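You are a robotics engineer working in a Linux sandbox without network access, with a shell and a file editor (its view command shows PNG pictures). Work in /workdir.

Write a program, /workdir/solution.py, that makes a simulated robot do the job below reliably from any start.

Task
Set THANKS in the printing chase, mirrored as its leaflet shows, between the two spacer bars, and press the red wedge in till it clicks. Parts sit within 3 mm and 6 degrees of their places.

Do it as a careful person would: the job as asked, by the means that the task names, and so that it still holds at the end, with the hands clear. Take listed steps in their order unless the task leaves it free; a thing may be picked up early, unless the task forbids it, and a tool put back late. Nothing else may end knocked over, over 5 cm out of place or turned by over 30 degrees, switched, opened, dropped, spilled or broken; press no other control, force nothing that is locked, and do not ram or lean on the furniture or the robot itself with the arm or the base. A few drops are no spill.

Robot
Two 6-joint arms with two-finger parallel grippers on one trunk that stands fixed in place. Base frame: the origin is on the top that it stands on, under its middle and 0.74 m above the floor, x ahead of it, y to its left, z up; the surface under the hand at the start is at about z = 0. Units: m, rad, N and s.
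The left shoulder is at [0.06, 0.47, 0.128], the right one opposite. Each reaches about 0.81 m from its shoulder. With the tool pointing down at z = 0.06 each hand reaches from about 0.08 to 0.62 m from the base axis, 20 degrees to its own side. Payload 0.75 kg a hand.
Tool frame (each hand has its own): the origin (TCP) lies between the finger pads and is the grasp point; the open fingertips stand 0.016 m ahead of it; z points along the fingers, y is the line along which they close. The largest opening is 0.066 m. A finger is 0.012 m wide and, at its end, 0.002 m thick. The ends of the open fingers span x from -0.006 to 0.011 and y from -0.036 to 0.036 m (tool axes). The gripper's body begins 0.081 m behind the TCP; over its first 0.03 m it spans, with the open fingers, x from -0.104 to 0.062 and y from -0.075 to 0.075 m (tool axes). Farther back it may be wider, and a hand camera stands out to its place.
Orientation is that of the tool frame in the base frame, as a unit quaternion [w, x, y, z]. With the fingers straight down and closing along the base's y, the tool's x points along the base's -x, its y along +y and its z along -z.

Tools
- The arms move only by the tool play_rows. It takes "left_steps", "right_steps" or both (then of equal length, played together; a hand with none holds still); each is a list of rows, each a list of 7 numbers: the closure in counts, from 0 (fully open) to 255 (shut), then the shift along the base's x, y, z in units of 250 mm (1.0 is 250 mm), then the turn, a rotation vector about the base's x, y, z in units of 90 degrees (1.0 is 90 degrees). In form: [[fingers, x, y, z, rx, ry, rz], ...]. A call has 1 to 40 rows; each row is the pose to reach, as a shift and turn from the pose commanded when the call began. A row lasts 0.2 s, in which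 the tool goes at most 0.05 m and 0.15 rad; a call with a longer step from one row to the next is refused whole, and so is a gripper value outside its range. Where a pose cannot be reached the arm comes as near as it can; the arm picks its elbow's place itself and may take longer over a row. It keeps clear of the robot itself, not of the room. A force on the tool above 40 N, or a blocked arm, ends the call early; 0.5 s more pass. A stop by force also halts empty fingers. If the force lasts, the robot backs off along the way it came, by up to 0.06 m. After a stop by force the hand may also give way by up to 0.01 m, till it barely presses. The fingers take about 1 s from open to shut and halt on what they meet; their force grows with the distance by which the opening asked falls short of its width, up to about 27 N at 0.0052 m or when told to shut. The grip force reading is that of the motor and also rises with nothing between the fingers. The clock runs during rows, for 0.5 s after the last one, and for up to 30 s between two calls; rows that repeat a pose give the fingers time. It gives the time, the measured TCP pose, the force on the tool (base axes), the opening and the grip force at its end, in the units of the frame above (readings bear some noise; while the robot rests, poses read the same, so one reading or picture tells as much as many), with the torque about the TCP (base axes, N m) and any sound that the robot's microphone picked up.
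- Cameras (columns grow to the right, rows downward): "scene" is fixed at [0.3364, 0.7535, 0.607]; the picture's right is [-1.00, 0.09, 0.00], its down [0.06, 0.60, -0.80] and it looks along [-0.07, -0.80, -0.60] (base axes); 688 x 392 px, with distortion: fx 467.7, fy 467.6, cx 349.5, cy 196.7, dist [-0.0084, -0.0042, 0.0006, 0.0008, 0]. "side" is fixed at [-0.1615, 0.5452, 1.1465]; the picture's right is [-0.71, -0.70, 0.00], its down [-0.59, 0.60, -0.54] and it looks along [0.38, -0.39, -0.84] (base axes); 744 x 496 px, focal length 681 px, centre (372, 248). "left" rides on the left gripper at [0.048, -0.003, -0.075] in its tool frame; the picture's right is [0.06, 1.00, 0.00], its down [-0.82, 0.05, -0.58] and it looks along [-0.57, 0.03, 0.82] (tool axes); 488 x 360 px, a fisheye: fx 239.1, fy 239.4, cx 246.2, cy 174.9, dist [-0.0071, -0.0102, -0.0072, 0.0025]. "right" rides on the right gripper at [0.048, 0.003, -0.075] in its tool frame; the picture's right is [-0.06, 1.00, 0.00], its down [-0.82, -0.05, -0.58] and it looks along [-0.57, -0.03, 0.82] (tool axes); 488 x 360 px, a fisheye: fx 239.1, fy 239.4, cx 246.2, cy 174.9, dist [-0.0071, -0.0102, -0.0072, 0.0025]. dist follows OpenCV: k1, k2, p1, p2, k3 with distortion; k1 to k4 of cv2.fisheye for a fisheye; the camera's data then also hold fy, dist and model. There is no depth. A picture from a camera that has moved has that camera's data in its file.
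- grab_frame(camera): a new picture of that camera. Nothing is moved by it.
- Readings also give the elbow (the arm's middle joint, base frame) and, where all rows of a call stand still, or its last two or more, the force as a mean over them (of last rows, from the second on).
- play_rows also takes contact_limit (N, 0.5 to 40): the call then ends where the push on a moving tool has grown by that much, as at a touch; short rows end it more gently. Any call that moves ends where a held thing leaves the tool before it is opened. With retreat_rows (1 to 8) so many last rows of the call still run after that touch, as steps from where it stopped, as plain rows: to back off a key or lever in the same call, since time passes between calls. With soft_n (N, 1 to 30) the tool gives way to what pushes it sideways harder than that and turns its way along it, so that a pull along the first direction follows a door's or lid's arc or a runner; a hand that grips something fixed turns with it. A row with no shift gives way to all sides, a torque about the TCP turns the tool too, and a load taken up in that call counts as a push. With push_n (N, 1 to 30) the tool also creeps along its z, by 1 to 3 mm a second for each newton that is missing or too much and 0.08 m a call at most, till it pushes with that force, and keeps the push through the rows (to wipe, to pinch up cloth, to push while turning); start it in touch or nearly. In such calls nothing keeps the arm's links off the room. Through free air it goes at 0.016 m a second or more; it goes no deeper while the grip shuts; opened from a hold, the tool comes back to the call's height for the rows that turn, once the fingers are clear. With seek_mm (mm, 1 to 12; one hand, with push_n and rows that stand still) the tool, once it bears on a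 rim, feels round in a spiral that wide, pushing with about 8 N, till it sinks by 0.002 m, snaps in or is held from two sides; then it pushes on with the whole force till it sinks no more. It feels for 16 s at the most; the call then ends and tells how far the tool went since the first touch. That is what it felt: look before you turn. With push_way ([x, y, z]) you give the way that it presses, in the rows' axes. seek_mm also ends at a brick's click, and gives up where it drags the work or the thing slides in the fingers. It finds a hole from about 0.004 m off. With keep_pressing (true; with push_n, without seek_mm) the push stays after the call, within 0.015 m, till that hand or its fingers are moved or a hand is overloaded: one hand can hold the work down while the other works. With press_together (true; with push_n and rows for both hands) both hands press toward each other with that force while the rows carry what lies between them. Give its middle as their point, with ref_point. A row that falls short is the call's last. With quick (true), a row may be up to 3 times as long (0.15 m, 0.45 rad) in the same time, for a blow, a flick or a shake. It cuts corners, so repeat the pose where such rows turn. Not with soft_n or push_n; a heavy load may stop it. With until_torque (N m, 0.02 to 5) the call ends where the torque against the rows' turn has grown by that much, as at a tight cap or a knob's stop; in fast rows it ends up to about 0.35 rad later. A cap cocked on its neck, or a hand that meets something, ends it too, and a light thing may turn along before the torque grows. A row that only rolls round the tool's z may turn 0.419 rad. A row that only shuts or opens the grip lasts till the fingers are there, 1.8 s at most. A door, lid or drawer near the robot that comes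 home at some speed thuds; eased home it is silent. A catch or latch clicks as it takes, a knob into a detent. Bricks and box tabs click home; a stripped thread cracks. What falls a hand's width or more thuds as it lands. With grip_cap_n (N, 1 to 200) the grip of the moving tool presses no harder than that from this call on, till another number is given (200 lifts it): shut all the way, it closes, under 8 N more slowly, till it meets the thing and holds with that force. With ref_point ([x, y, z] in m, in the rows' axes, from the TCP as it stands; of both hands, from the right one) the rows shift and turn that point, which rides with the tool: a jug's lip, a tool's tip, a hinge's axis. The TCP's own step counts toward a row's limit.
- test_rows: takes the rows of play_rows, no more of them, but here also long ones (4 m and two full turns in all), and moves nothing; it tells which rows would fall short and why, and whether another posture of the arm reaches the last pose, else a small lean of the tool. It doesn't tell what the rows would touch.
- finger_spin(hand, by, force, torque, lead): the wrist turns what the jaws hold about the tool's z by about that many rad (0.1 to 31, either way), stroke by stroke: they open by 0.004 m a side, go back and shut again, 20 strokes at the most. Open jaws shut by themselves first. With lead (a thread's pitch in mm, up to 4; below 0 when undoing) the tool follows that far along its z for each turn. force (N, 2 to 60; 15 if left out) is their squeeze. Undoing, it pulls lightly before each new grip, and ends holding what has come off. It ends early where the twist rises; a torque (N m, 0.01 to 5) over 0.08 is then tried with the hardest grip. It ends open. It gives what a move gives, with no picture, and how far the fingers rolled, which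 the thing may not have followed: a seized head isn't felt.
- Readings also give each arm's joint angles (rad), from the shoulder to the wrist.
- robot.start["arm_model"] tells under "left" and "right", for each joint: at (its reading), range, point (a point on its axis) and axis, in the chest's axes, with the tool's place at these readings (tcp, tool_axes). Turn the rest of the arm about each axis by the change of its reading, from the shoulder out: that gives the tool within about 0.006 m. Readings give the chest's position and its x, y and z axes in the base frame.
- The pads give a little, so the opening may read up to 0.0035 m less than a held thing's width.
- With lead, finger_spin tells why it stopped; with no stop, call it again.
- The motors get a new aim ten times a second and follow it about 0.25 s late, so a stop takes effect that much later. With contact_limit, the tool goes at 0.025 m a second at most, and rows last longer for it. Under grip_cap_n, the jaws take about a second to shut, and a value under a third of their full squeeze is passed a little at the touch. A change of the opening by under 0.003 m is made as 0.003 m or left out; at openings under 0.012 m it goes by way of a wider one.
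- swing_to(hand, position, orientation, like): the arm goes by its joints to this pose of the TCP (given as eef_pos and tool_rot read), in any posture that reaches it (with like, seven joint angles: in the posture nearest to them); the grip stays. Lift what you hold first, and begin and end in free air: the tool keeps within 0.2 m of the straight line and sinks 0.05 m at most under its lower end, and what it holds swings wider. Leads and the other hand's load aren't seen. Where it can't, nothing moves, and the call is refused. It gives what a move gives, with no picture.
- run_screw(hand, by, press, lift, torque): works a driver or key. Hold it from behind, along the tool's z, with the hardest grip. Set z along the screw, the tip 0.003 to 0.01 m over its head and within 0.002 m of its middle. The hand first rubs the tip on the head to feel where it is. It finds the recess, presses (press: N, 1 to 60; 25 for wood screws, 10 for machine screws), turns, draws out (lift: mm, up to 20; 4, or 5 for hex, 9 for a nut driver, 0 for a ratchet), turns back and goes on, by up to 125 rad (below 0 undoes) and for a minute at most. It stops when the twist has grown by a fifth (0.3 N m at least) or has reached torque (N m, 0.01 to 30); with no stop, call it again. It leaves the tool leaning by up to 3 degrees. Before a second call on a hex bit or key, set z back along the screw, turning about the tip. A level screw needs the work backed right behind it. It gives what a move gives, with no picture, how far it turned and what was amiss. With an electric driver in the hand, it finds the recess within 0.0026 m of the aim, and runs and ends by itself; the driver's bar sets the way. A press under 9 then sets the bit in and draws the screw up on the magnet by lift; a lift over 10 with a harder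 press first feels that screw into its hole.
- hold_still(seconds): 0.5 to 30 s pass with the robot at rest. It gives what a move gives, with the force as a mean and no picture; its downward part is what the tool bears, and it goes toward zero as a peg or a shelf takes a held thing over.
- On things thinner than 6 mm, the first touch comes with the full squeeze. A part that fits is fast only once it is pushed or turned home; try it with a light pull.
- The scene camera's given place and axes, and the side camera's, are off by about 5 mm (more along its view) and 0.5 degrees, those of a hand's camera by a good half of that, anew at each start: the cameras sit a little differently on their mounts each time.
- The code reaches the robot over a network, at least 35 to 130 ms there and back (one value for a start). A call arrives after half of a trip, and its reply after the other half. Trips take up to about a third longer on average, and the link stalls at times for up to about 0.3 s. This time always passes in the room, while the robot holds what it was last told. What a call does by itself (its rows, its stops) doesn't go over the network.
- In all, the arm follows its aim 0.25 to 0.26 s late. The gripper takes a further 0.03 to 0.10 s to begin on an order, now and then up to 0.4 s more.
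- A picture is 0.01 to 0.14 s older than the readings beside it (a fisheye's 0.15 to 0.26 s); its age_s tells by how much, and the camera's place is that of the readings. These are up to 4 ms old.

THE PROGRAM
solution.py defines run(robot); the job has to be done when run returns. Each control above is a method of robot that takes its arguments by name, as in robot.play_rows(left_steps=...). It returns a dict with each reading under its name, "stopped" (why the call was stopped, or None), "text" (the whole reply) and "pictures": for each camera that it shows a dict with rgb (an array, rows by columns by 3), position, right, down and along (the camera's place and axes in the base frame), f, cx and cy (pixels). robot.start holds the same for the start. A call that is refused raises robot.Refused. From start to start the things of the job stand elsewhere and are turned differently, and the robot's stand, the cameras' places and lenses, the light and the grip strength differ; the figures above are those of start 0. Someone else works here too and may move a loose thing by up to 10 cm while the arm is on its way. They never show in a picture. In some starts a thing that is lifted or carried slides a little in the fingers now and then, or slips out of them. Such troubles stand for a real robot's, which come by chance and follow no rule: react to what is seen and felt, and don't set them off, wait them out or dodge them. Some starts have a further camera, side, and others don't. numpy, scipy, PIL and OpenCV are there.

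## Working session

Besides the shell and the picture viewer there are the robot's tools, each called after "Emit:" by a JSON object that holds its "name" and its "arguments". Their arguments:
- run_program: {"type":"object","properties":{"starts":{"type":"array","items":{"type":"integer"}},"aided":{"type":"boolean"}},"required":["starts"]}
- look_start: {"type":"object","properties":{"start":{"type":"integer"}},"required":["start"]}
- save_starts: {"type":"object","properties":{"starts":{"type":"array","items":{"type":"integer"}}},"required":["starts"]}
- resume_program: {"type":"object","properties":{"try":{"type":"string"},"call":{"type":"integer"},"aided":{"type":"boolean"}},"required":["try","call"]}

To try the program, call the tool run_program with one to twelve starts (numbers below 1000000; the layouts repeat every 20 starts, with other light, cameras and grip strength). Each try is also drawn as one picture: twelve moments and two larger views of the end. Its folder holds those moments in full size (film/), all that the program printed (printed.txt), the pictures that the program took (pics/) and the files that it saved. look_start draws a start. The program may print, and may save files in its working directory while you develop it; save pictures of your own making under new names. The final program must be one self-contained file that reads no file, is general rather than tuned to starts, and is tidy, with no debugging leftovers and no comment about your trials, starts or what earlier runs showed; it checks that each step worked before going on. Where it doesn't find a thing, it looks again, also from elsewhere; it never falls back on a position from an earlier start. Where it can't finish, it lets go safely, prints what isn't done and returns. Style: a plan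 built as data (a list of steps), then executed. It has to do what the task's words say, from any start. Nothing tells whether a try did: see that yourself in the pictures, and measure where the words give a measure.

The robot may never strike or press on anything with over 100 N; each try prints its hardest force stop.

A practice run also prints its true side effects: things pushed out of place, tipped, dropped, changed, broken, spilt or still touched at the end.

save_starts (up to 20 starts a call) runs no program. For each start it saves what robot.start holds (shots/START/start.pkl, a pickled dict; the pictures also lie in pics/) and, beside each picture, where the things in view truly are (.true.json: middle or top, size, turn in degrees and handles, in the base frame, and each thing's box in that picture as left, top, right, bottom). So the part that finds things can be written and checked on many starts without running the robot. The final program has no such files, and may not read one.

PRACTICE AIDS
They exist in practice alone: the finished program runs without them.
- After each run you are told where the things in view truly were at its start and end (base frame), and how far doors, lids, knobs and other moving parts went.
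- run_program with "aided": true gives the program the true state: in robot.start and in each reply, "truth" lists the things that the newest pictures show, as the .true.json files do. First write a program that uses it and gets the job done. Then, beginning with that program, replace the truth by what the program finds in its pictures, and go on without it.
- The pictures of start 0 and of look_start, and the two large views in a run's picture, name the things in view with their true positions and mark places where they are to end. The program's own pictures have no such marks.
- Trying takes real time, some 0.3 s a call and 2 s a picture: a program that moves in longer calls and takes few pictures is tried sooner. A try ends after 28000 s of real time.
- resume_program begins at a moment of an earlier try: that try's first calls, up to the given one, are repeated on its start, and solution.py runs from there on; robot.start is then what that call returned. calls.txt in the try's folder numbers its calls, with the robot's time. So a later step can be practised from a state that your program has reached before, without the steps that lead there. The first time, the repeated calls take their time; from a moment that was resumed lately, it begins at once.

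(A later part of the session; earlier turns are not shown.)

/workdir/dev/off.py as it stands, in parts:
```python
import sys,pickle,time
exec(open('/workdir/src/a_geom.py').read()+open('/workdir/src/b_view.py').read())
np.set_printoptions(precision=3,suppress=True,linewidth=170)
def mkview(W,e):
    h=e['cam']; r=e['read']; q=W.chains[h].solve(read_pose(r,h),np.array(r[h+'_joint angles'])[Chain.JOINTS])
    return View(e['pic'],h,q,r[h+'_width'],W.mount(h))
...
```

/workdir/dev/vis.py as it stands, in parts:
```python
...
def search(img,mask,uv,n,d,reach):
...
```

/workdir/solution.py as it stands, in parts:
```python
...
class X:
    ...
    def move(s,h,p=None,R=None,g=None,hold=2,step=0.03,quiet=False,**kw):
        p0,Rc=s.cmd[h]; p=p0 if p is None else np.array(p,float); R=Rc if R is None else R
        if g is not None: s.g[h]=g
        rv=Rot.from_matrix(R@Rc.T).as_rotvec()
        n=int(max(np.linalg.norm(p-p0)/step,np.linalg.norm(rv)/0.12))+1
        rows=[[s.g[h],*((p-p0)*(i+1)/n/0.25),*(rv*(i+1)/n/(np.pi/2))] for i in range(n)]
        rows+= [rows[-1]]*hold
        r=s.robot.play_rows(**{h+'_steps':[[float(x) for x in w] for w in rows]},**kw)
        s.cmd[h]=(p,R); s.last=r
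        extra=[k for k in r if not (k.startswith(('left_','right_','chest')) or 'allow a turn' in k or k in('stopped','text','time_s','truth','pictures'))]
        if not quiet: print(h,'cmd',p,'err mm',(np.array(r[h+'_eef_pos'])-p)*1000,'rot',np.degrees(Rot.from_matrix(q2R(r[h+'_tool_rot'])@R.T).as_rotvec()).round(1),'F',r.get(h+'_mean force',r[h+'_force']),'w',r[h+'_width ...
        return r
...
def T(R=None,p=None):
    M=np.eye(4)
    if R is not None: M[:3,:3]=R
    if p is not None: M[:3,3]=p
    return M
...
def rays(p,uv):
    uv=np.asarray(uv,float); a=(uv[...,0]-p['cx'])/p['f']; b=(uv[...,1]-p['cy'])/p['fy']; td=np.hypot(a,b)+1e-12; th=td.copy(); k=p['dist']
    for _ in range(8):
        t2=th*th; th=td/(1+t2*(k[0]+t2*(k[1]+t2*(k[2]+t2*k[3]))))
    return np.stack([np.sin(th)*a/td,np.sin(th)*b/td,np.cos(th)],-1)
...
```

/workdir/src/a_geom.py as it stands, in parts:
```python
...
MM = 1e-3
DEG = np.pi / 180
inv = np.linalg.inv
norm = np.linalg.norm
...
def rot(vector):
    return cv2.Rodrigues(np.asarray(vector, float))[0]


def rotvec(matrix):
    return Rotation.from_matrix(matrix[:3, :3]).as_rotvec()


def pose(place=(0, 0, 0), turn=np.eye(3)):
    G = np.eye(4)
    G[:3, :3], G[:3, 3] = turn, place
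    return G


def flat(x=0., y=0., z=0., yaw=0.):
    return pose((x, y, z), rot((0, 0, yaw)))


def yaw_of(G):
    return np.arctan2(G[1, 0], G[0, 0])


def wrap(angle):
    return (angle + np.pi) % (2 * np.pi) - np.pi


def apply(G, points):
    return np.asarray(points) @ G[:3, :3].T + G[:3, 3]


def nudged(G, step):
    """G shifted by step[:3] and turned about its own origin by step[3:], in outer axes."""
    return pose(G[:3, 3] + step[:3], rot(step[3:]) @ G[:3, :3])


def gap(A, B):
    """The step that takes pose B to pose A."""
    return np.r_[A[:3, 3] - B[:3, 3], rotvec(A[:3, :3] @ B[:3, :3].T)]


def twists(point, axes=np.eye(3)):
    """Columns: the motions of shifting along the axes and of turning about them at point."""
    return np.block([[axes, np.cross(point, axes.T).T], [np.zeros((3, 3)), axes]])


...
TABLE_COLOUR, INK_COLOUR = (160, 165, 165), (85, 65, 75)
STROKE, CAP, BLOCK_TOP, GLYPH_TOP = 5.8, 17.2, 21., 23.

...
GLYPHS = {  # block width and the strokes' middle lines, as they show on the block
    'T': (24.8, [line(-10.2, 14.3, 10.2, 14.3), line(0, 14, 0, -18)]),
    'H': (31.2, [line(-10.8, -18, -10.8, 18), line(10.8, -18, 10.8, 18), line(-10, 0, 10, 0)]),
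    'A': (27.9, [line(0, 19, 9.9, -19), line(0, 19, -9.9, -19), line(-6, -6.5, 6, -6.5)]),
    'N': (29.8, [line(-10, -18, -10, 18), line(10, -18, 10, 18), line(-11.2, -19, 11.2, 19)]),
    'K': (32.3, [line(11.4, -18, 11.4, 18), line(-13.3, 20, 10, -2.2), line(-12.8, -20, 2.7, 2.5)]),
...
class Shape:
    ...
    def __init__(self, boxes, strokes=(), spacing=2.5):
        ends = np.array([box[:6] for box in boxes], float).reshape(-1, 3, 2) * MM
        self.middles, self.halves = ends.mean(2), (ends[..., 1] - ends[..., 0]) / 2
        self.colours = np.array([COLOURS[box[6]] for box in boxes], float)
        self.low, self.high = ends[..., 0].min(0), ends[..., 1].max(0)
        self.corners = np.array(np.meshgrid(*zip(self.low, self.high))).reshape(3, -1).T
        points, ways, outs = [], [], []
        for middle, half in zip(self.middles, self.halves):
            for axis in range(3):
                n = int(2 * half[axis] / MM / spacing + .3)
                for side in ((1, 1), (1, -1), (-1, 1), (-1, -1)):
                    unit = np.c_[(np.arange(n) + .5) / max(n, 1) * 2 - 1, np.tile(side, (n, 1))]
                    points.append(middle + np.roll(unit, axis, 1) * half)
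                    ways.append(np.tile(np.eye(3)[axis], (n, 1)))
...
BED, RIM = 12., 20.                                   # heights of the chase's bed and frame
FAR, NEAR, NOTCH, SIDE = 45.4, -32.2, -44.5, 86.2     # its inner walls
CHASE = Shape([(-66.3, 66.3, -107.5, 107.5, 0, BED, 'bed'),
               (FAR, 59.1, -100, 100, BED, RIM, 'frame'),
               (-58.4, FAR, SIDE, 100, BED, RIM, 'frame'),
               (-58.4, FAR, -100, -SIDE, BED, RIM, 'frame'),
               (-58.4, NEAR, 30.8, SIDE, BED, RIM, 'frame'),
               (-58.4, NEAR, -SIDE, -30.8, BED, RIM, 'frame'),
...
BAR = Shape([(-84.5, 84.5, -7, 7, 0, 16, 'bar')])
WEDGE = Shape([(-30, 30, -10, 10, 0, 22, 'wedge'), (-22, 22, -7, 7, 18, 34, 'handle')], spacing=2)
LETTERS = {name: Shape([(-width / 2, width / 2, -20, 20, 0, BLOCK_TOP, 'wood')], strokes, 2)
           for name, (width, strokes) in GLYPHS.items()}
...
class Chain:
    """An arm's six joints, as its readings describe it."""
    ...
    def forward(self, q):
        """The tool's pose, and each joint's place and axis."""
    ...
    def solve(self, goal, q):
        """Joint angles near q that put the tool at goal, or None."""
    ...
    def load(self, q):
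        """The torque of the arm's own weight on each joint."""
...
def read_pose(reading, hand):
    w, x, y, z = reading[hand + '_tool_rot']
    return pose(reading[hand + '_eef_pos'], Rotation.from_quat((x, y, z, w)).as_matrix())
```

```bash
cd /workdir; python - <<'E'
p='src/b_view.py'; s=open(p).read()
s=s.replace("poses = {p: nudged(frames[p.on][0] @ p.local, own) for p, own in zip(parts, z[n:].reshape(-1, 6))}",
            "poses = {p: frames[p.on][0] @ G for p, G in moved().items()}")
s=s.replace("""        z, matches, errors = np.zeros(len(prior)), {}, {}
""","""        z, matches, errors = np.zeros(len(prior)), {}, {}

        def moved():
            return {p: p.local @ pose(own[:3], rot(own[3:])) for p, own in zip(parts, z[n:].reshape(-1, 6))}

""")
s=s.replace("= twists(poses[part][:3, 3])","= twists(poses[part][:3, 3], poses[part][:3, :3])")
a=s.index("        x = self.x + z[:n]\n        frames = {p: self.frame"); b=s.index("Fit = coll")
s=s[:a]+'''        quality = {p: ((np.abs(errors[p]) < 1) & (found[3] > 0)).mean() for p, found in matches.items()}
        return Fit(self.x + z[:n], inv(H)[:n, :n], moved(), quality, matches)

    def observe(self, view, spreads, **options):
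        """Fit and keep what the picture confirms; gives the parts confirmed and those refuted."""
        spreads, refuted = dict(spreads), []
        while True:
            fit = self.fit(view, spreads, **options)
            poor = [p for p in spreads if fit.quality.get(p, 1) < GOOD_FIT]
            if not poor:
                break
            refuted.append(min(poor, key=fit.quality.get))
            del spreads[refuted[-1]]
        self.x, self.P = fit.x, fit.P
        for part, G in fit.poses.items():
            part.local = G
        return [p for p in spreads if p in fit.quality], refuted


GOOD_FIT = .6  # share of a part's edge points that must lie on edges in the picture
'''+s[b:]
s=s.replace("self.mounts[hand] = inv(read_pose(start, hand)) @","self.mounts[hand] = inv(self.chains[hand].home) @")
s=s.replace("""            picture = start['pictures'][hand]
            turn = rot(rotvec(np.array([picture['right'], picture['down'], picture['along']]).T))
""","").replace("@ pose(picture['position'], turn)","@ camera_pose(start['pictures'][hand])")
s=s.replace('''

@functools.cache''','''
    def silhouette(self, camera, shape, G):
        mask = np.zeros_like(self.hidden)
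        for middle, half in zip(shape.middles, shape.halves):
            pixels = np.round(self.project(camera, apply(G, middle + half * CUBE))).astype(np.int32)
            cv2.fillConvexPoly(mask, cv2.convexHull(pixels), 1)
        return mask & ~self.hidden & 1

    def patches(self, low, high, chroma):
        """Masks of the largest patches whose hue (0 red, 0.5 ochre) lies between low and high."""
        red, green, blue = self.image.transpose(2, 0, 1)
        hue = (green - blue) / np.maximum(red - blue, 1)
        mask = (red - blue > chroma) & (red - blue > .3 * red) & (hue > low) & (hue < high) & (self.hidden == 0)
        mask = cv2.morphologyEx(np.uint8(mask), cv2.MORPH_OPEN, np.ones((3, 3), np.uint8))
        _, labels, stats, _ = cv2.connectedComponentsWithStats(mask)
        return [np.uint8(labels == k + 1) for k in np.argsort(-stats[1:, 4])[:6] if stats[k + 1, 4] > 120]

    def cover(self, camera, shape, lie, patch):
        """The overlap and pose with which a shape, lying so on the table, best covers a patch."""
        def ground(mask):
            ray = self.rays(camera, np.mean(np.nonzero(mask)[::-1], 1))
            return (camera[:3, 3] + ray * (height - camera[2, 3]) / min(ray[2], -.1))[:2]

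        height, best = FLOOR + apply(lie, shape.corners)[:, 2].mean(), (0, None)
        middle = ground(patch)
        for yaw in np.arange(0, 360, 10) * DEG:
            place = middle
            for _ in range(2):
                G = flat(*place, FLOOR, yaw) @ lie
                mask = self.silhouette(camera, shape, G)
                if mask.any():
                    place = place + middle - ground(mask)
            best = max(best, ((mask & patch).sum() / (mask | patch).sum(), G), key=lambda hit: hit[0])
        return best


@functools.cache''')
open(p,'w').write(s)
p='src/a_geom.py'; s=open(p).read()
s=s.replace("self.corners = np.array(np.meshgrid(*zip(self.low, self.high))).reshape(3, -1).T","self.corners = (self.low + self.high) / 2 + (self.high - self.low) / 2 * CUBE")
s=s.replace("STROKE, CAP,","CUBE = np.array([(x, y, z) for x in (-1, 1) for y in (-1, 1) for z in (-1, 1)])\nFLOOR = 3 * MM  # loose parts stand between the table's top and a tray's floor\nSTROKE, CAP,")
s=s.rstrip()+'''


def camera_pose(picture):
    return pose(picture['position'], rot(rotvec(np.array([picture['right'], picture['down'], picture['along']]).T)))


'''
open(p,'w').write(s)
E
cat > src/c_arm.py <<'E'
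# ---------------------------------------------------------------- moving an arm

class Setback(Exception):
    """A step did not go as meant; it can be tried afresh."""


DOWN = pose(turn=np.diag([-1., 1, -1]))   # the tool pointing down, closing along y
TIP = np.array([3.6, 0, 16]) * MM         # the middle of the fingertips, in the tool's axes
OPEN = 66 * MM


def pointing(x, y, z, yaw, lean=0.):
    """The tool's pose with its fingertips at x, y, z."""
    return flat(x, y, z, yaw) @ DOWN @ pose(turn=rot((0, lean, 0))) @ pose(-TIP)


def shifted(G, x=0., y=0., z=0.):
    return pose((x, y, z)) @ G


class Arm:
    """Steers a hand to true poses, allowing for the joints' friction and sag."""
    PLAY = np.array([3.5, 10, 5.3, 2.5, 2.5, 5]) * 1e-3   # how far a joint trails its aim, rad
    DROOP = np.array([0, 2.7, 2.4, 0, 0, 0]) * 1e-3       # rad per N m of the arm's weight

    def __init__(self, robot, world, hand):
        self.robot, self.world, self.hand, self.chain = robot, world, hand, world.chains[hand]
        self.closure, self.slack, self.held = 0, np.zeros(6), None
        self.read(robot.start)

    def read(self, reply):
        angles = np.array(reply[self.hand + '_joint angles'])[Chain.JOINTS]
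        q = self.chain.solve(read_pose(reply, self.hand), angles)
        self.q = angles if q is None else q
        self.width, self.reply = reply[self.hand + '_width'], reply

    @property
    def tool(self):
        return self.world.frame(self.hand, self.q)[0]

    def look(self):
        picture = self.robot.grab_frame(camera=self.hand)['pictures'][self.hand]
        q = self.chain.solve(camera_pose(picture) @ inv(self.world.mounts[self.hand]), self.q)
        self.q = self.q if q is None else q
        view = View(picture, self.hand, self.q, self.width, self.world.mount(self.hand))
        self.world.advance(view)
        return view

    def joints(self, goal, margin=.1):
        """Joint angles for goal that keep this margin from their limits, or None."""
        seed = self.chain.zero.copy()
        axis = self.chain.axes[5]
        seed[5] += np.sign(axis[2]) * wrap(yaw_of(goal[:, 1:]) - yaw_of(self.chain.home[:, 1:]))
        q = self.world.joints_for(self.hand, goal, seed)
        if q is None:
            return None
        q[5] = wrap(q[5])
        low, high = self.chain.range.T
        elbow_bent = q[2] > .5 + margin
        return q if elbow_bent and (q > low + margin).all() and (q < high - margin).all() else None

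    def send(self, rows, **options):
        reply = self.robot.play_rows(**{self.hand + '_steps': [[float(v) for v in row] for row in rows]}, **options)
        self.read(reply)
        return reply

    def follow(self, path):
        """Play joint poses as rows, each aimed ahead by the joints' play."""
        def aim(q, slack):
            return self.chain.forward(q - self.DROOP * self.chain.load(q) + slack)[0]

        origin, anchor, aims = aim(self.q, self.slack), self.q, []
        for q in path:
            moving = np.abs(q - anchor) > 3e-4
            self.slack = np.where(moving, self.PLAY * np.sign(q - anchor), self.slack)
            anchor = np.where(moving, q, anchor)
            if not aims:
                aims.append(aim(self.q, self.slack))
            aims.append(aim(q, self.slack))
        units = np.repeat([.25, np.pi / 2], 3)
        reply = self.send([[self.closure, *gap(G, origin) / units] for G in aims + aims[-1:]])
        if reply['stopped']:
            self.slack = np.zeros(6)
            raise Setback(f'the {self.hand} arm was stopped: {reply["stopped"]}')

    def move(self, goal, pace=25 * MM):
        """Go to goal in a straight line, easing in and out."""
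        end = self.joints(goal, margin=0)
        if end is None:
            raise Setback(f'a place is out of the {self.hand} arm\'s reach')
        start, q, path = self.q, self.q, []
        origin = self.tool[:3, 3]
        n = int(max(norm(goal[:3, 3] - origin) / pace, norm(end - start) / .08)) + 1
        for t in (1 - np.cos(np.pi * np.arange(1, n + 1) / n)) / 2:
            between = start + t * (end - start)
            turn = self.world.frame(self.hand, between)[0][:3, :3]
            q = self.world.joints_for(self.hand, pose(origin + t * (goal[:3, 3] - origin), turn), between)
            path.append(between if q is None else q)
        for leg in np.array_split(np.array(path), n // 26 + 1):
            self.follow(leg)

    def miss(self, goal):
        """How far the fingertips, and things a little beside them, are from goal."""
        error = gap(goal, self.tool)
        return max(norm(error[:2]), .6 * abs(error[2]), norm(error[3:]) * (.1 if self.held else .05))

    def settle(self, goal, within=.4 * MM, tries=5, pace=25 * MM):
        for _ in range(tries):
            if self.miss(goal) < within:
                return
            self.move(goal, pace)

    def grip(self, width):
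        self.closure = int(np.clip(round(255 * (1 - width / OPEN)), 0, 255))
        return self.send([[self.closure, 0, 0, 0, 0, 0, 0]] * 2)

    def lowest(self, G):
        """The height of the fingertips or of what they hold, with the tool at G."""
        points = TIP[None] if not self.held else np.vstack([TIP, apply(self.held.local, self.held.shape.corners)])
        return apply(G, points)[:, 2].min()

    def rise(self, height):
        if self.lowest(self.tool) < height - 3 * MM:
            self.move(shifted(self.tool, z=height - self.lowest(self.tool)), 8 * MM)

    def travel(self, goal, height=50 * MM):
        """Go to goal over everything on the table, turning well away from the leaflet."""
        self.rise(height)
        above = shifted(goal, z=max(0, height - self.lowest(goal)))
        end = self.joints(above, margin=0)
        if end is not None and abs(end[5] - self.q[5]) > 1:
            half = self.world.frame(self.hand, (self.q + end) / 2)[0]
            half[:3, 3] = (self.tool[:3, 3] + above[:3, 3]) / 2
            half[0, 3] = min(half[0, 3], .33)
            self.move(half)
        self.move(above)
        if above[2, 3] > goal[2, 3] + MM:
            self.move(goal, 8 * MM)

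    def park(self):
        side = 1 if self.hand == 'left' else -1
        spot = pointing(.25, .34 * side, .17, -side * np.pi / 2)
        if norm(self.tool[:2, 3] - spot[:2, 3]) > 20 * MM:
            self.travel(spot, .09)


E
cat > src/d_job.py <<'E'
# ---------------------------------------------------------------- the job

# How far a part may be from where it is thought to be, in its own axes.
RESTING = np.array([6 * MM, 6 * MM, 2 * MM, .3 * DEG, .3 * DEG, 10 * DEG])
SEATED = np.array([1.5 * MM, 1.5 * MM, .3 * MM, .2 * DEG, .2 * DEG, 2 * DEG])
HELD = np.array([3 * MM, 1.5 * MM, 2 * MM, 1 * DEG, 3 * DEG, 1 * DEG])
FIXED = np.full(6, 1e-6)

SYMMETRIC = ('H', 'N', 'S', 'bar', 'wedge')
WORD = 'SKNAHT'  # from the robot's left to its right

Grip = collections.namedtuple('Grip', 'arm local size opening direct cost')


def clearance(points, bodies):
    """The least distance of points from bodies; below zero inside one."""
    least = 1.
    for shape, G in bodies:
        beyond = np.abs(apply(inv(G), points)[:, None] - shape.middles) - shape.halves
        least = min(least, (norm(np.maximum(beyond, 0), axis=2) + np.minimum(beyond.max(2), 0)).min())
    return least


def finger_points(opening):
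    points = [(x, side * (opening / 2 / MM + out), 16 - up)
              for up in (0, 4, 8, 13, 19, 26) for x in np.linspace(-1.3 - .36 * up, 8.8 + .2 * up, 4)
              for out in (0, 2 + .44 * up) for side in (1, -1)]
    return np.array(points) * MM


def leaflet_overlap(G):
    """How far the hand's body may reach into the room that the leaning leaflet can take up."""
    body = apply(G, [(x, y * side, -.085) for x, y in ((-.104, .04), (.062, .04), (0, .075)) for side in (1, -1)])
    return max(0, (body[:, 0] - .47 - .55 * body[:, 2]).max())


class Job:
    def __init__(self, robot):
        self.world = World(robot.start)
        self.left, self.right = self.arms = [Arm(robot, self.world, hand) for hand in ('left', 'right')]
        self.chase = self.world.chase

    def use(self, arm):
        for other in self.arms:
            if other is not arm:
                other.park()

    def bodies(self, but=None):
        return [(p.shape, self.world.where(p)) for p in self.world.parts + [self.chase]
                if p is not but and p.on in ('table', 'chase')]

    # -- seeing

    def find_chase(self, view, fingers=False):
        world, camera = self.world, self.world.camera(view)[0]
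        turn = world.x[world.PLACE[2]] if self.chase.on else 0
        yaws = np.round(turn / (5 * DEG) + np.arange(-3, 4)) * 5 * DEG
        score, seed = max((view.search(camera, CHASE, z, (.33, .33, .33), yaws, cell=2 * MM)[0]
                           for z in (.005, .02, .035)), key=lambda hit: hit[0])
        was, self.chase.on = self.chase.on, 'chase'
        if self.chase in world.observe(view, {self.chase: FIXED}, reaches=(12, 8, 5, 3, 3), seed=seed, fingers=fingers)[0]:
            return True
        self.chase.on = was
        return False

    def calibrate(self, hand):
        """Learn an arm's errors from pictures of its fingers and of the chase."""
        arm, world = getattr(self, hand), self.world
        side = 1 if hand == 'left' else -1
        self.use(arm)
        for y in (.04, .08, -.01):
            y = side * y if not self.chase.on else side * max(.02, y - .04 + side * world.x[world.PLACE[1]])
            arm.travel(pointing(.33, y, .13, 0), .1)
            world.observe(arm.look(), {}, reaches=(16, 12, 8, 4, 3), fingers=True)
            if self.find_chase(arm.look(), fingers=True):
                break
        else:
            raise Setback('the chase was not found')
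        x, y = world.x[world.PLACE[:2]]
        for dx, dy, z, yaw, lean in ((0, .03, .09, -45, 0), (0, .05, .08, -90, 0), (0, .03, .09, -170, 0),
                                     (0, .2, .12, -90, 0), (-.12, .03, .07, -90, 0), (0, .08, .05, -90, 0)):
            goal = pointing(x + dx, side * max(.02, side * y + dy), z, side * yaw * DEG, lean * DEG)
            arm.travel(goal)
            world.observe(arm.look(), {self.chase: FIXED}, reaches=(12, 8, 5, 3, 3), fingers=True)

    def survey(self, view):
        """Find the loose parts in a picture; gives those that were seen."""
        world, camera, hits = self.world, self.world.camera(view)[0], []
        for name, shape in LETTERS.items():
            yaws = np.arange(-180, 0 if name in SYMMETRIC else 180, 10) * DEG
            hits += [(score - .68, shape, G) for score, G in view.search(camera, shape, FLOOR + .023, (.6, .4, -1), yaws)]
        hits += [(score - .6, BAR, G) for score, G in view.search(camera, BAR, FLOOR + .016, (1, 0, -1), np.arange(-90, 90, 4) * DEG, 2)]
        for patch in view.patches(-.2, .15, 25):
            covers = [view.cover(camera, WEDGE, lie, patch) for lie in WEDGE_LIES]
            score, G = max(covers, key=lambda hit: hit[0])
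            hits.append((score - .7, WEDGE, G))
        before, spreads = {p: (p.on, p.local) for p in world.parts}, {}
        for merit, shape, G in sorted(hits, key=lambda hit: -hit[0]):
            free = [p for p in world.parts if p.shape is shape and p.on in ('table', None) and p not in spreads]
            taken = [(p.shape, world.where(p)) for p in world.parts if p in spreads or p.on == 'chase']
            if merit < 0 or not free or G[0, 3] > .5 or clearance(apply(G, shape.corners.mean(0)[None]), taken) < 2 * MM:
                continue
            part = min(free, key=lambda p: norm(p.local[:2, 3] - G[:2, 3]) if p.on else 15 * MM)
            part.on, part.local = 'table', G
            spreads[part] = np.abs(G[:3, :3].T) @ RESTING.reshape(2, 3).T
            spreads[part] = spreads[part].T.ravel()
        seen = world.observe(view, spreads, reaches=(10, 6, 4, 3))[0]
        for part in spreads:
            if part not in seen:
                part.on, part.local = before[part]
        return seen

    def refit(self, arm, part):
        """Measure a resting part again from close by."""
        part.local = shifted(part.local, z=FLOOR - apply(part.local, part.shape.corners)[:, 2].min())
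        spread = (np.abs(part.local[:3, :3].T) @ RESTING.reshape(2, 3).T).T.ravel()
        return part in self.world.observe(arm.look(), {part: spread}, reaches=(12, 8, 5, 3, 3))[0]

    def locate(self, name):
        def known():
            return [p for p in self.world.parts if p.name == name and p.on == 'table']

        y = self.world.x[self.world.PLACE[1]]
        spots = [(self.left, .33, y + .25), (self.left, .33, y + .17), (self.left, .22, y + .1), (self.left, .2, y + .22),
                 (self.right, .33, y - .25), (self.right, .33, y - .17), (self.right, .22, y - .1)]
        for arm, x, y in spots[::1] if name in LETTERS else spots[4:] + spots[:4]:
            if known():
                break
            self.use(arm)
            side = 1 if arm is self.left else -1
            arm.travel(pointing(x, side * max(.03, side * y - .03), .15, -side * np.pi / 2))
            self.survey(arm.look())
        if not known():
            raise Setback(f'{name} was not found')
        return min(known(), key=lambda p: abs(p.local[1, 3] - y))

    def watch_chase(self, arm):
        """Measure the chase, what is in it and what the hand holds."""
        spreads = {p: SEATED for p in self.world.parts if p.on == 'chase'}
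        spreads[self.chase] = FIXED
        if arm.held:
            spreads[arm.held] = HELD
        return self.world.observe(arm.look(), spreads)

    # -- gripping

    def slots(self, part, place):
        x, y = place
        return [flat(x * MM, y * MM, BED * MM, yaw * DEG) for yaw in ((-90, 90) if part.name in SYMMETRIC else (-90,))]

    def choose_grip(self, part, place):
        G, shape, options = self.world.where(part), part.shape, []
        others, chase = self.bodies(but=part), self.world.where(self.chase)
        depth = {'bar': 6.5, 'wedge': 9}.get(part.name, 10) * MM
        for turn in (0, 2) + ((1, 3) if part.name in LETTERS else ()):
            size = 2 * shape.halves[-1][1 - turn % 2]
            for along in {'bar': (36, 45), 'wedge': (0,)}.get(part.name, (0, 4, -4)):
                local = flat(yaw=turn * np.pi / 2) @ pointing(-along * MM, 0, shape.high[2] - depth, 0)
                for arm in self.arms:
                    q = arm.joints(G @ local)
                    if q is None or arm.joints(shifted(G @ local, z=.05)) is None:
                        continue
                    direct = turn % 2 == 0 and self.choose_slot(arm, part, local, place) is not None
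                    for spare in (12 * MM, 7 * MM):
                        room = clearance(apply(G @ local, finger_points(size + spare)), others)
                        cost = (5 * (not direct) + 3 * max(0, 2.5 - room / MM) + leaflet_overlap(G @ local) / (5 * MM)
                                + .5 * (spare < 10 * MM) + .1 * abs(along) + .3 * abs(q[5]) + turn % 2)
                        options.append(Grip(arm, local, size, size + spare, direct, cost))
        if not options:
            raise Setback(f'{part.name} is out of reach')
        return min(options, key=lambda grip: grip.cost)

    def choose_slot(self, arm, part, local, place):
        chase, options = self.world.where(self.chase), []
        for slot in self.slots(part, place):
            q = arm.joints(shifted(chase @ slot @ local, z=.04), margin=.12)
            if q is not None:
                options.append((abs(q[5]), slot))
        return min(options, key=lambda option: option[0])[1] if options else None

    def pick(self, part, grip):
        arm, world = grip.arm, self.world
        self.use(arm)
        arm.rise(50 * MM)
        arm.grip(OPEN)
        before = world.where(part)
        arm.travel(shifted(before @ grip.local, z=.04))
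        if not self.refit(arm, part) or norm(gap(world.where(part), before)[:2]) > 8 * MM:
            part.on = None
            self.survey(arm.look())
            raise Setback(f'{part.name} has moved')
        arm.grip(grip.opening)
        arm.settle(shifted(world.where(part) @ grip.local, z=15 * MM), .8 * MM, 3)
        if not self.refit(arm, part):
            part.on = None
            raise Setback(f'{part.name} has moved')
        goal = world.where(part) @ grip.local
        arm.settle(shifted(goal, z=13 * MM), .6 * MM, 3)
        arm.settle(goal, .5 * MM, 4, 5 * MM)
        arm.grip(0)
        if not -4.5 * MM < arm.width - grip.size < 2 * MM:
            arm.grip(grip.opening)
            part.on = None
            raise Setback(f'{part.name} was missed')
        arm.held, part.on, part.local = part, arm.hand, inv(arm.tool) @ world.where(part)
        arm.rise(46 * MM)

    def release(self, arm, on, spare=6 * MM):
        part = arm.held
        G = inv(self.world.frame(on)[0]) @ arm.tool @ part.local
        arm.grip(arm.width + 2 * MM + spare)
        arm.held, part.on = None, on
        part.local = flat(*G[:2, 3], BED * MM if on == 'chase' else FLOOR, yaw_of(G))

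    def stage(self, arm):
        """Set the held part down on the bare table where both hands reach."""
        part, others = arm.held, self.bodies()
        options = []
        for y in np.arange(-.06, .07, .02):
            for yaw in (-90, 90):
                G = flat(.19, y, 1 * MM, yaw * DEG)
                q = arm.joints(G @ inv(part.local))
                if q is not None:
                    options.append((abs(q[5]) + 5 * abs(y) + 200 * max(0, .05 - clearance(G[None, :3, 3], others)), G))
        G = min(options, key=lambda option: option[0])[1]
        arm.travel(shifted(G @ inv(part.local), z=45 * MM), 46 * MM)
        self.watch_chase(arm)
        arm.settle(G @ inv(part.local), MM, 2, 8 * MM)
        self.release(arm, 'table')
        arm.rise(50 * MM)

    def place(self, arm, place, way):
        """Lower the held part into the chase by these offsets from its place."""
        part, world = arm.held, self.world
        slot = self.choose_slot(arm, part, inv(part.local), place)

        def goal(x, y, z):
            return world.where(self.chase) @ shifted(slot, x * MM, y * MM, z * MM) @ inv(part.local)

        arm.travel(goal(*way[0][:2], 34), 46 * MM)
        self.watch_chase(arm)
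        for x, y, z, kind in way:
            if kind == 'push':
                arm.settle(goal(x, y, z), .3 * MM, 2, 3 * MM)
                world.unsettle_chase(MM)
            else:
                arm.settle(goal(x, y, z), .4 * MM, 4, 5 * MM)
            if kind == 'look':
                self.watch_chase(arm)
                arm.settle(goal(x, y, z), .4 * MM, 4, 5 * MM)

    def fetch(self, name, place):
        while True:
            part = self.locate(name)
            grip = self.choose_grip(part, place)
            self.pick(part, grip)
            if grip.direct:
                return grip.arm
            self.stage(grip.arm)

    # -- the steps

    def set_part(self, name, place, way):
        arm = self.fetch(name, place)
        self.place(arm, place, way)
        self.release(arm, 'chase', 3 * MM)
        arm.rise(50 * MM)
        arm.grip(OPEN)
        self.watch_chase(arm)

    def push_bar(self):
        arm, world = self.right, self.world
        self.use(arm)
        bar = min((p for p in world.parts if p.name == 'bar' and p.on == 'chase'), key=lambda p: p.local[0, 3])

        def goal(x, z):
            return world.where(self.chase) @ pointing(x * MM, 0, z * MM, np.pi / 2)

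        start = bar.local[0, 3] / MM - 7 - 4.5 - 3
        arm.travel(goal(start, 50))
        arm.grip(0)
        self.watch_chase(arm)
        arm.settle(goal(start, 22.5), .5 * MM, 4, 6 * MM)
        arm.settle(goal(FAR - 68 - 4.5 + .7, 22.5), .3 * MM, 3, 2 * MM)
        world.unsettle_chase(MM)
        bar.local[0, 3] = (FAR - 61) * MM
        arm.move(goal(FAR - 68 - 7, 24))
        arm.rise(50 * MM)
        arm.grip(OPEN)
        self.watch_chase(arm)

    def lock(self, place, way):
        arm = self.fetch('wedge', place)
        self.place(arm, place, way)
        reply = arm.send([[arm.closure, 0, 0, 0, 0, 0, 0]] * 20, push_n=20)
        print(reply['text'])
        self.release(arm, 'chase')
        arm.rise(60 * MM)
        arm.rise(60 * MM)
        arm.grip(OPEN)
        self.watch_chase(arm)

    def withdraw(self):
        for arm in self.arms:
            arm.park()


WEDGE_LIES = [pose(), pose((0, .017, .01), rot((np.pi / 2, 0, 0)))]


def letter_place(name):
    before = WORD[:WORD.index(name)]
    return FAR - 34, SIDE - sum(GLYPHS[other][0] for other in before) - GLYPHS[name][0] / 2


BESIDE = [(-4, -4, 11, 'look'), (-4, -4, 3.5, 'go'), (0, 0, 3.5, 'push')]
LAST = [(-3, -4, 11, 'look'), (-3, -1.3, 11, 'look'), (-3, -1.3, 3.5, 'go'), (0, -1.3, 3.5, 'push')]
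PLAN = [
    (Job.calibrate, 'left'),
    (Job.calibrate, 'right'),
    (Job.set_part, 'bar', (FAR - 7, 0), [(-5, 0, 11, 'look'), (-5, 0, 1.5, 'go'), (0, 0, 1.5, 'push')]),
    *[(Job.set_part, name, letter_place(name), LAST if name == WORD[-1] else BESIDE) for name in WORD],
    (Job.set_part, 'bar', (NEAR + 8.7, 0), [(0, 0, 26, 'look'), (0, 0, 11, 'look'), (0, 0, 3, 'go')]),
    (Job.push_bar,),
    (Job.lock, (NOTCH + 10.9, 0), [(0, 0, 19, 'look'), (0, 0, 10, 'look'), (0, 0, .5, 'go')]),
    (Job.withdraw,),
]


def run(robot):
    job = Job(robot)
    for action, *arguments in PLAN:
        for attempt in range(4):
            try:
                action(job, *arguments)
                break
            except Setback as setback:
                print(setback)
                if any(arm.held for arm in job.arms):
                    return
        else:
            return
E
cat > src/z_debug.py <<'E'


# ======== debug harness
import pickle, traceback, time, os
np.set_printoptions(precision=2, suppress=True, linewidth=200)
_LOG = open('dbg.txt', 'w'); _CALLS = []; _VIEWS = []; _S = dict(n=0, truth=None)
def _p(*a): print(*a, file=_LOG, flush=True)
def _fmt(G): return '(%.1f %.1f %.1f y%.1f t%.1f)' % (*G[:3, 3] * 1e3, yaw_of(G) / DEG, np.arccos(min(1, abs(G[2, 2]))) / DEG)
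def _wrap(cls, name, show):
    f = getattr(cls, name)
    def g(self, *a, **k):
        _p('>', name, show(self, *a, **k)); return f(self, *a, **k)
    setattr(cls, name, g); return f, g
_follow = Arm.follow
def _follow2(self, path):
    q0, s0 = self.q, self.slack
    try: _follow(self, path)
    finally:
        _CALLS.append(dict(h=self.hand, q0=q0, s0=s0, path=np.array(path), q1=self.q, s1=self.slack, held=bool(self.held)))
        e = gap(self.tool, self.world.frame(self.hand, path[-1])[0])
        _p('   c%d mv' % _S['n'], self.hand[0], len(path), _fmt(self.tool), 'err', e[:3] * 1e3, (e[3:] / DEG), 'F', np.array(self.reply[self.hand + '_force']), 'w %.1f' % (self.width * 1e3))
Arm.follow = _follow2
_send = Arm.send
def _send2(self, rows, **o):
    r = _send(self, rows, **o); _S['n'] += 1
    ex = {k: v for k, v in r.items() if not (k.startswith(('left_', 'right_', 'chest')) or 'allow a turn' in k or k in ('stopped', 'text', 'time_s', 'truth', 'pictures'))}
    if ex or r['stopped']: _p('   !!', r['stopped'], ex)
    if not np.any(np.array(rows)[:, 1:]): _p('   c%d still' % _S['n'], self.closure, o, 'w %.1f' % (self.width * 1e3), r[self.hand + '_finger_force'], _fmt(self.tool), np.array(r[self.hand + '_force']))
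    return r
Arm.send = _send2
_vinit = View.__init__
def _vinit2(self, picture, hand, q, width, mount):
    _vinit(self, picture, hand, q, width, mount); _S['n'] += 1; self.no = len(_VIEWS)
    _VIEWS.append(dict(pic=picture, hand=hand, q=q, width=width, call=_S['n'], truth=_S['truth']))
View.__init__ = _vinit2
_fit = World.fit
def _fit2(self, view, spreads, **k):
    _VIEWS[view.no].setdefault('fits', []).append(dict(x=self.x.copy(), P=self.P.copy(), k=k, parts=[(p.name, p.on, p.local.copy(), spreads.get(p)) for p in self.parts + [self.chase]]))
    f = _fit(self, view, spreads, **k); out = []
    for p, q in f.quality.items():
        out.append('%s %.2f/%d' % (p.name if p else 'fing', q, len(f.matches[p][0])) + (' ' + (_fmt(f.poses[p]) if p is not self.chase else str(f.x[48:] * [1e3, 1e3, 1 / DEG])) if p else ''))
        if p and p.on == view.hand: out[-1] += ' =' + _fmt(inv(self.frame('chase', None, f.x)[0]) @ self.frame(p.on, view.q, f.x)[0] @ f.poses[p])
    _p('   c%d v%d' % (_S['n'], view.no), ' | '.join(out))
    im = cv2.resize(view.image[:, :, ::-1].clip(0, 255).astype(np.uint8), None, fx=2, fy=2, interpolation=cv2.INTER_CUBIC); C = self.camera(view, f.x)[0]
    for p, (loc, found, n, w) in f.matches.items():
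        G = self.frame(p.on, view.q, f.x)[0] @ f.poses[p] if p else self.frame(view.hand, view.q, f.x)[0]
        uv = view.project(C, apply(G, loc)); r = ((uv - found) * n).sum(1)
        for u, rr, ww in zip(uv, r, w): cv2.circle(im, tuple(np.round((u + .5) * 2 - .5).astype(int).tolist()), 1, (0, 255, 0) if abs(rr) < 1 and ww > 0 else (255, 0, 255), -1)
    cv2.imwrite('v%03d.jpg' % view.no, im)
    return f
World.fit = _fit2
for _n, _s in dict(pick=lambda s, p, g: (p.name, _fmt(s.world.where(p)), g.arm.hand, _fmt(g.local), g.opening, g.direct, round(g.cost, 1)), stage=lambda s, a: '', place=lambda s, a, *r, **k: (a.held.name, a.hand),
                   release=lambda s, a, *r, **k: _fmt(inv(s.world.where(s.chase)) @ a.tool @ a.held.local), locate=lambda s, n, *r, **k: n).items():
    _wrap(Job, _n, _s)
_run = run
class _Robot:
    def __init__(s, r): s.r = r; s.start = r.start; s.Refused = r.Refused
    def __getattr__(s, n):
        def f(**k):
            r = getattr(s.r, n)(**k)
            if r.get('truth'):
                _S['truth'] = r['truth']
                ch = [t for t in r['truth'] if 'chase' in t['name']]
                if ch: _p('      truth', ' '.join('%s(%d %d %d y%d t%d)' % (t['name'].replace('letter ', '')[:3], *np.round((np.array(t['centre']) - ch[0]['centre']) * 1e3 + [0, 0, 10]), t['yaw'], t['tilt']) for t in r['truth']
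                                        if any(w in t['name'] for w in ('letter', 'bar', 'wedge')) and abs(t['centre'][0] - ch[0]['centre'][0]) < .07 and abs(t['centre'][1] - ch[0]['centre'][1]) < .1), 'chase', ch[0]['centre'], ch[0]['yaw'])
            return r
        return f
def run(robot):
    try: _run(_Robot(robot))
    except Exception: traceback.print_exc(file=_LOG); print(traceback.format_exc()[-600:])
    finally:
        _LOG.flush(); pickle.dump(dict(calls=_CALLS, views=_VIEWS, start={k: v for k, v in robot.start.items()}), open('log.pkl', 'wb'))
E
cat > dev/build.sh <<'E'
#!/bin/bash
cd /workdir
if [ "$1" = final ]; then cat src/a_geom.py src/b_view.py src/c_arm.py src/d_job.py > solution.py; else cat src/a_geom.py src/b_view.py src/c_arm.py src/d_job.py src/z_debug.py > solution.py; fi
python -m py_compile solution.py && wc -l solution.py
E
chmod +x dev/build.sh; dev/build.sh; df -h /workdir | tail -1
```

```text
1137 solution.py
/dev/vda        252G  1.8G   80G   3% /
```

Emit:
{"name": "run_program", "arguments": {"starts": [19], "aided": true}}

```text
start 19: the program ran to its end; ended at 10 s after 5 calls; force stops 0; side effects: none; picture: runs/008_start19/film.png
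truly, at the start (base frame, m): letter s block middle [0.34, 0.221, 0.016], turned -92.0 degrees; letter k block middle [0.269, 0.221, 0.016], turned -87.0 degrees; letter n block middle [0.411, 0.16, 0.016], turned -92.0 degrees; letter a block middle [0.411, 0.221, 0.016], turned -88.0 degrees; letter h block middle [0.34, 0.16, 0.016], turned -87.0 degrees; letter t block middle [0.269, 0.099, 0.016], turned -88.0 degrees; spacer bar middle [0.345, -0.283, 0.012], turned -2.0 degrees; spacer bar middle [0.343, -0.329, 0.012], turned -2.0 degrees; locking wedge middle [0.341, -0.377, 0.021], turned -2.0 degrees; letter r block middle [0.34, 0.099, 0.016], turned -94.0 degrees; letter e block middle [0.269, 0.16, 0.016], turned -94.0 degrees; printing chase middle [0.34, -0.09, 0.01], turned -90.0 degrees; type tray middle [0.34, 0.16, 0.006], turned -90.0 degrees; spacer tray middle [0.343, -0.331, 0.006], turned -92.0 degrees; type leaflet middle [0.613, -0.12, 0.133], turned -89.0 degrees
truly, at the end (base frame, m): letter s block middle [0.34, 0.221, 0.016], turned -92.0 degrees; letter k block middle [0.269, 0.221, 0.016], turned -87.0 degrees; letter n block middle [0.411, 0.16, 0.016], turned -92.0 degrees; letter a block middle [0.411, 0.221, 0.016], turned -88.0 degrees; letter h block middle [0.34, 0.16, 0.016], turned -87.0 degrees; letter t block middle [0.269, 0.099, 0.016], turned -88.0 degrees; spacer bar middle [0.345, -0.283, 0.012], turned -2.0 degrees; spacer bar middle [0.343, -0.329, 0.012], turned -2.0 degrees; locking wedge middle [0.341, -0.377, 0.021], turned -2.0 degrees; letter r block middle [0.34, 0.099, 0.016], turned -94.0 degrees; type tray middle [0.34, 0.16, 0.006], turned -90.0 degrees; letter e block middle [0.269, 0.16, 0.016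], turned -94.0 degrees; printing chase middle [0.34, -0.09, 0.01], turned -90.0 degrees; spacer tray middle [0.343, -0.331, 0.006], turned -92.0 degrees; folded cream t-shirt middle [0.305, -0.555, 0.031], turned -89.0 degrees; folded cream t-shirt middle [0.315, -0.551, 0.01], turned -91.0 degrees
ed=seed, fingers=fingers)[0]:
                     ~~~~~~~~~~~~~^^^^^^^^^^^^^^^^^^^^^^^^^^^^^^^^^^^^^^^^^^^^^^^^^^^^^^^^^^^^^^^^^^^^^^^^^^^^^^^^^
  File "solution.py", line 562, in observe
    fit = self.fit(view, spreads, **options)
  File "solution.py", line 1104, in _fit2
    f = _fit(self, view, spreads, **k); out = []
  File "solution.py", line 549, in fit
    motion[:, n + 6 * parts.index(part) + np.arange(6)] = twists(poses[part][:3, 3], poses[part][:3, :3])
                                                                 ~~~~~^^^^^^
KeyError: <<run_path>.Part object at 0x7f2441bb1d30>
```

```bash
cd /workdir; wc -l src/*; head -20 runs/008_start19/dbg.txt; ls runs/008_start19; cat runs/008_start19/calls.txt
```

```text
  238 src/a_geom.py
  339 src/b_view.py
  146 src/c_arm.py
  342 src/d_job.py
   72 src/z_debug.py
 1137 total
      truth  chase [0.34, -0.09, 0.01] -90.0
   c1 mv r 14 (286.7 -236.5 198.7 y-134.8 t0.5) err [-0.05  0.9  -0.5 ] [-0.   -0.11  0.01] F [1.5 3.  0.4] w 66.1
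      truth  chase [0.34, -0.09, 0.01] -90.0
   c2 mv r 14 (250.4 -337.6 186.1 y-89.8 t0.3) err [ 0.4 -1.2  0.1] [-0.08 -0.24  0.16] F [4.  4.2 2.6] w 66.1
      truth  chase [0.34, -0.09, 0.01] -90.0
   c3 mv l 6 (334.2 39.7 144.7 y-179.9 t0.2) err [ 0.6 -0.3 -1.3] [0.11 0.11 0.11] F [-5.4  9.6 -3.1] w 66.1
      truth  chase [0.34, -0.09, 0.01] -90.0
   c4 v0 fing 0.97/80
      truth  chase [0.34, -0.09, 0.01] -90.0
   c5 v1 chase 0.18/435 [ 430.59 -197.95  -13.46] | fing 0.97/80
Traceback (most recent call last):
  File "solution.py", line 1134, in run
    try: _run(_Robot(robot))
         ~~~~^^^^^^^^^^^^^^^
  File "solution.py", line 1058, in run
    action(job, *arguments)
    ~~~~~~^^^^^^^^^^^^^^^^^
  File "solution.py", line 798, in calibrate
    if self.find_chase(arm.look(), fingers=True):
       ~~~~~~~~~~~~~~~^^^^^^^^^^^^^^^^^^^^^^^^^^
calls.txt
dbg.txt
film
film.png
log.pkl
pics
printed.txt
solution.py
v000.jpg
v001.jpg
1 3.8 s play_rows
2 7.7 s play_rows
3 10.0 s play_rows
4 10.1 s grab_frame
5 10.3 s grab_frame
```

View /workdir/runs/008_start19/v001.jpg

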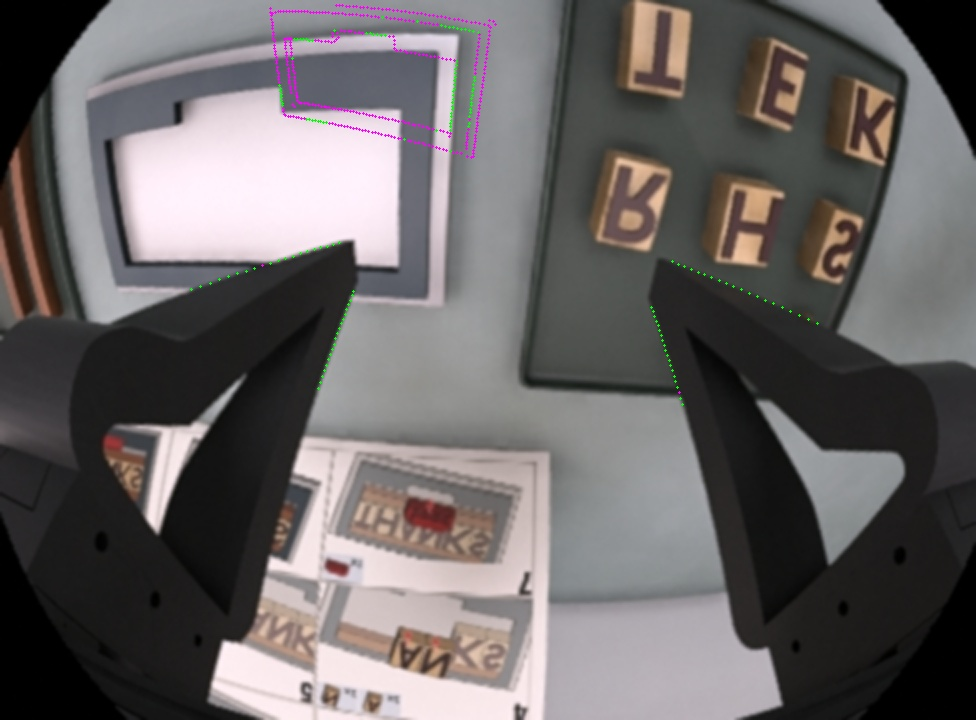

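```bash
cd /workdir; python - <<'E'
p='src/b_view.py'; s=open(p).read()
s=s.replace("""        for reach in ((0,) if seed is not None else ()) + tuple(reaches):
""","""        if seed is not None and self.chase in spreads:
            z[self.PLACE] = np.r_[seed[:2, 3], yaw_of(seed)] - self.x[self.PLACE]
            reaches = (0, *reaches)
        for reach in reaches:
""")
open(p,'w').write(s)
E
dev/build.sh
```

```text
1140 solution.py
```

Emit:
{"name": "run_program", "arguments": {"starts": [19], "aided": true}}

```text
start 19: the program ran to its end; ended at 349 s after 146 calls; force stops 0; side effects: none; picture: runs/009_start19/film.png
truly, at the start (base frame, m): letter s block middle [0.34, 0.221, 0.016], turned -92.0 degrees; letter k block middle [0.269, 0.221, 0.016], turned -87.0 degrees; letter n block middle [0.411, 0.16, 0.016], turned -92.0 degrees; letter a block middle [0.411, 0.221, 0.016], turned -88.0 degrees; letter h block middle [0.34, 0.16, 0.016], turned -87.0 degrees; letter t block middle [0.269, 0.099, 0.016], turned -88.0 degrees; spacer bar middle [0.345, -0.283, 0.012], turned -2.0 degrees; spacer bar middle [0.343, -0.329, 0.012], turned -2.0 degrees; locking wedge middle [0.341, -0.377, 0.021], turned -2.0 degrees; letter r block middle [0.34, 0.099, 0.016], turned -94.0 degrees; letter e block middle [0.269, 0.16, 0.016], turned -94.0 degrees; printing chase middle [0.34, -0.09, 0.01], turned -90.0 degrees; type tray middle [0.34, 0.16, 0.006], turned -90.0 degrees; spacer tray middle [0.343, -0.331, 0.006], turned -92.0 degrees; type leaflet middle [0.613, -0.12, 0.133], turned -89.0 degrees
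truly, at the end (base frame, m): letter s block middle [0.34, 0.221, 0.016], turned -92.0 degrees; letter k block middle [0.269, 0.221, 0.016], turned -87.0 degrees; letter n block middle [0.411, 0.16, 0.016], turned -92.0 degrees; letter a block middle [0.411, 0.221, 0.016], turned -88.0 degrees; letter h block middle [0.34, 0.16, 0.016], turned -87.0 degrees; letter t block middle [0.269, 0.099, 0.016], turned -88.0 degrees; spacer bar middle [0.378, -0.091, 0.02], turned 90.0 degrees; spacer bar middle [0.343, -0.329, 0.012], turned -2.0 degrees; locking wedge middle [0.341, -0.377, 0.021], turned -2.0 degrees; printing chase middle [0.34, -0.09, 0.01], turned -90.0 degrees; letter e block middle [0.269, 0.16, 0.016], turned -94.0 degrees; type tray middle [0.34, 0.16, 0.006], turned -90.0 degrees; spacer tray middle [0.343, -0.331, 0.006], turned -92.0 degrees; letter r block middle [0.34, 0.099, 0.016], turned -94.0 degrees; type leaflet middle [0.613, -0.12, 0.133], turned -89.0 degrees; folded cream t-shirt middle [0.305, -0.555, 0.031], turned -89.0 degrees
S was not found
S was not found
S was not found
S was not found
```

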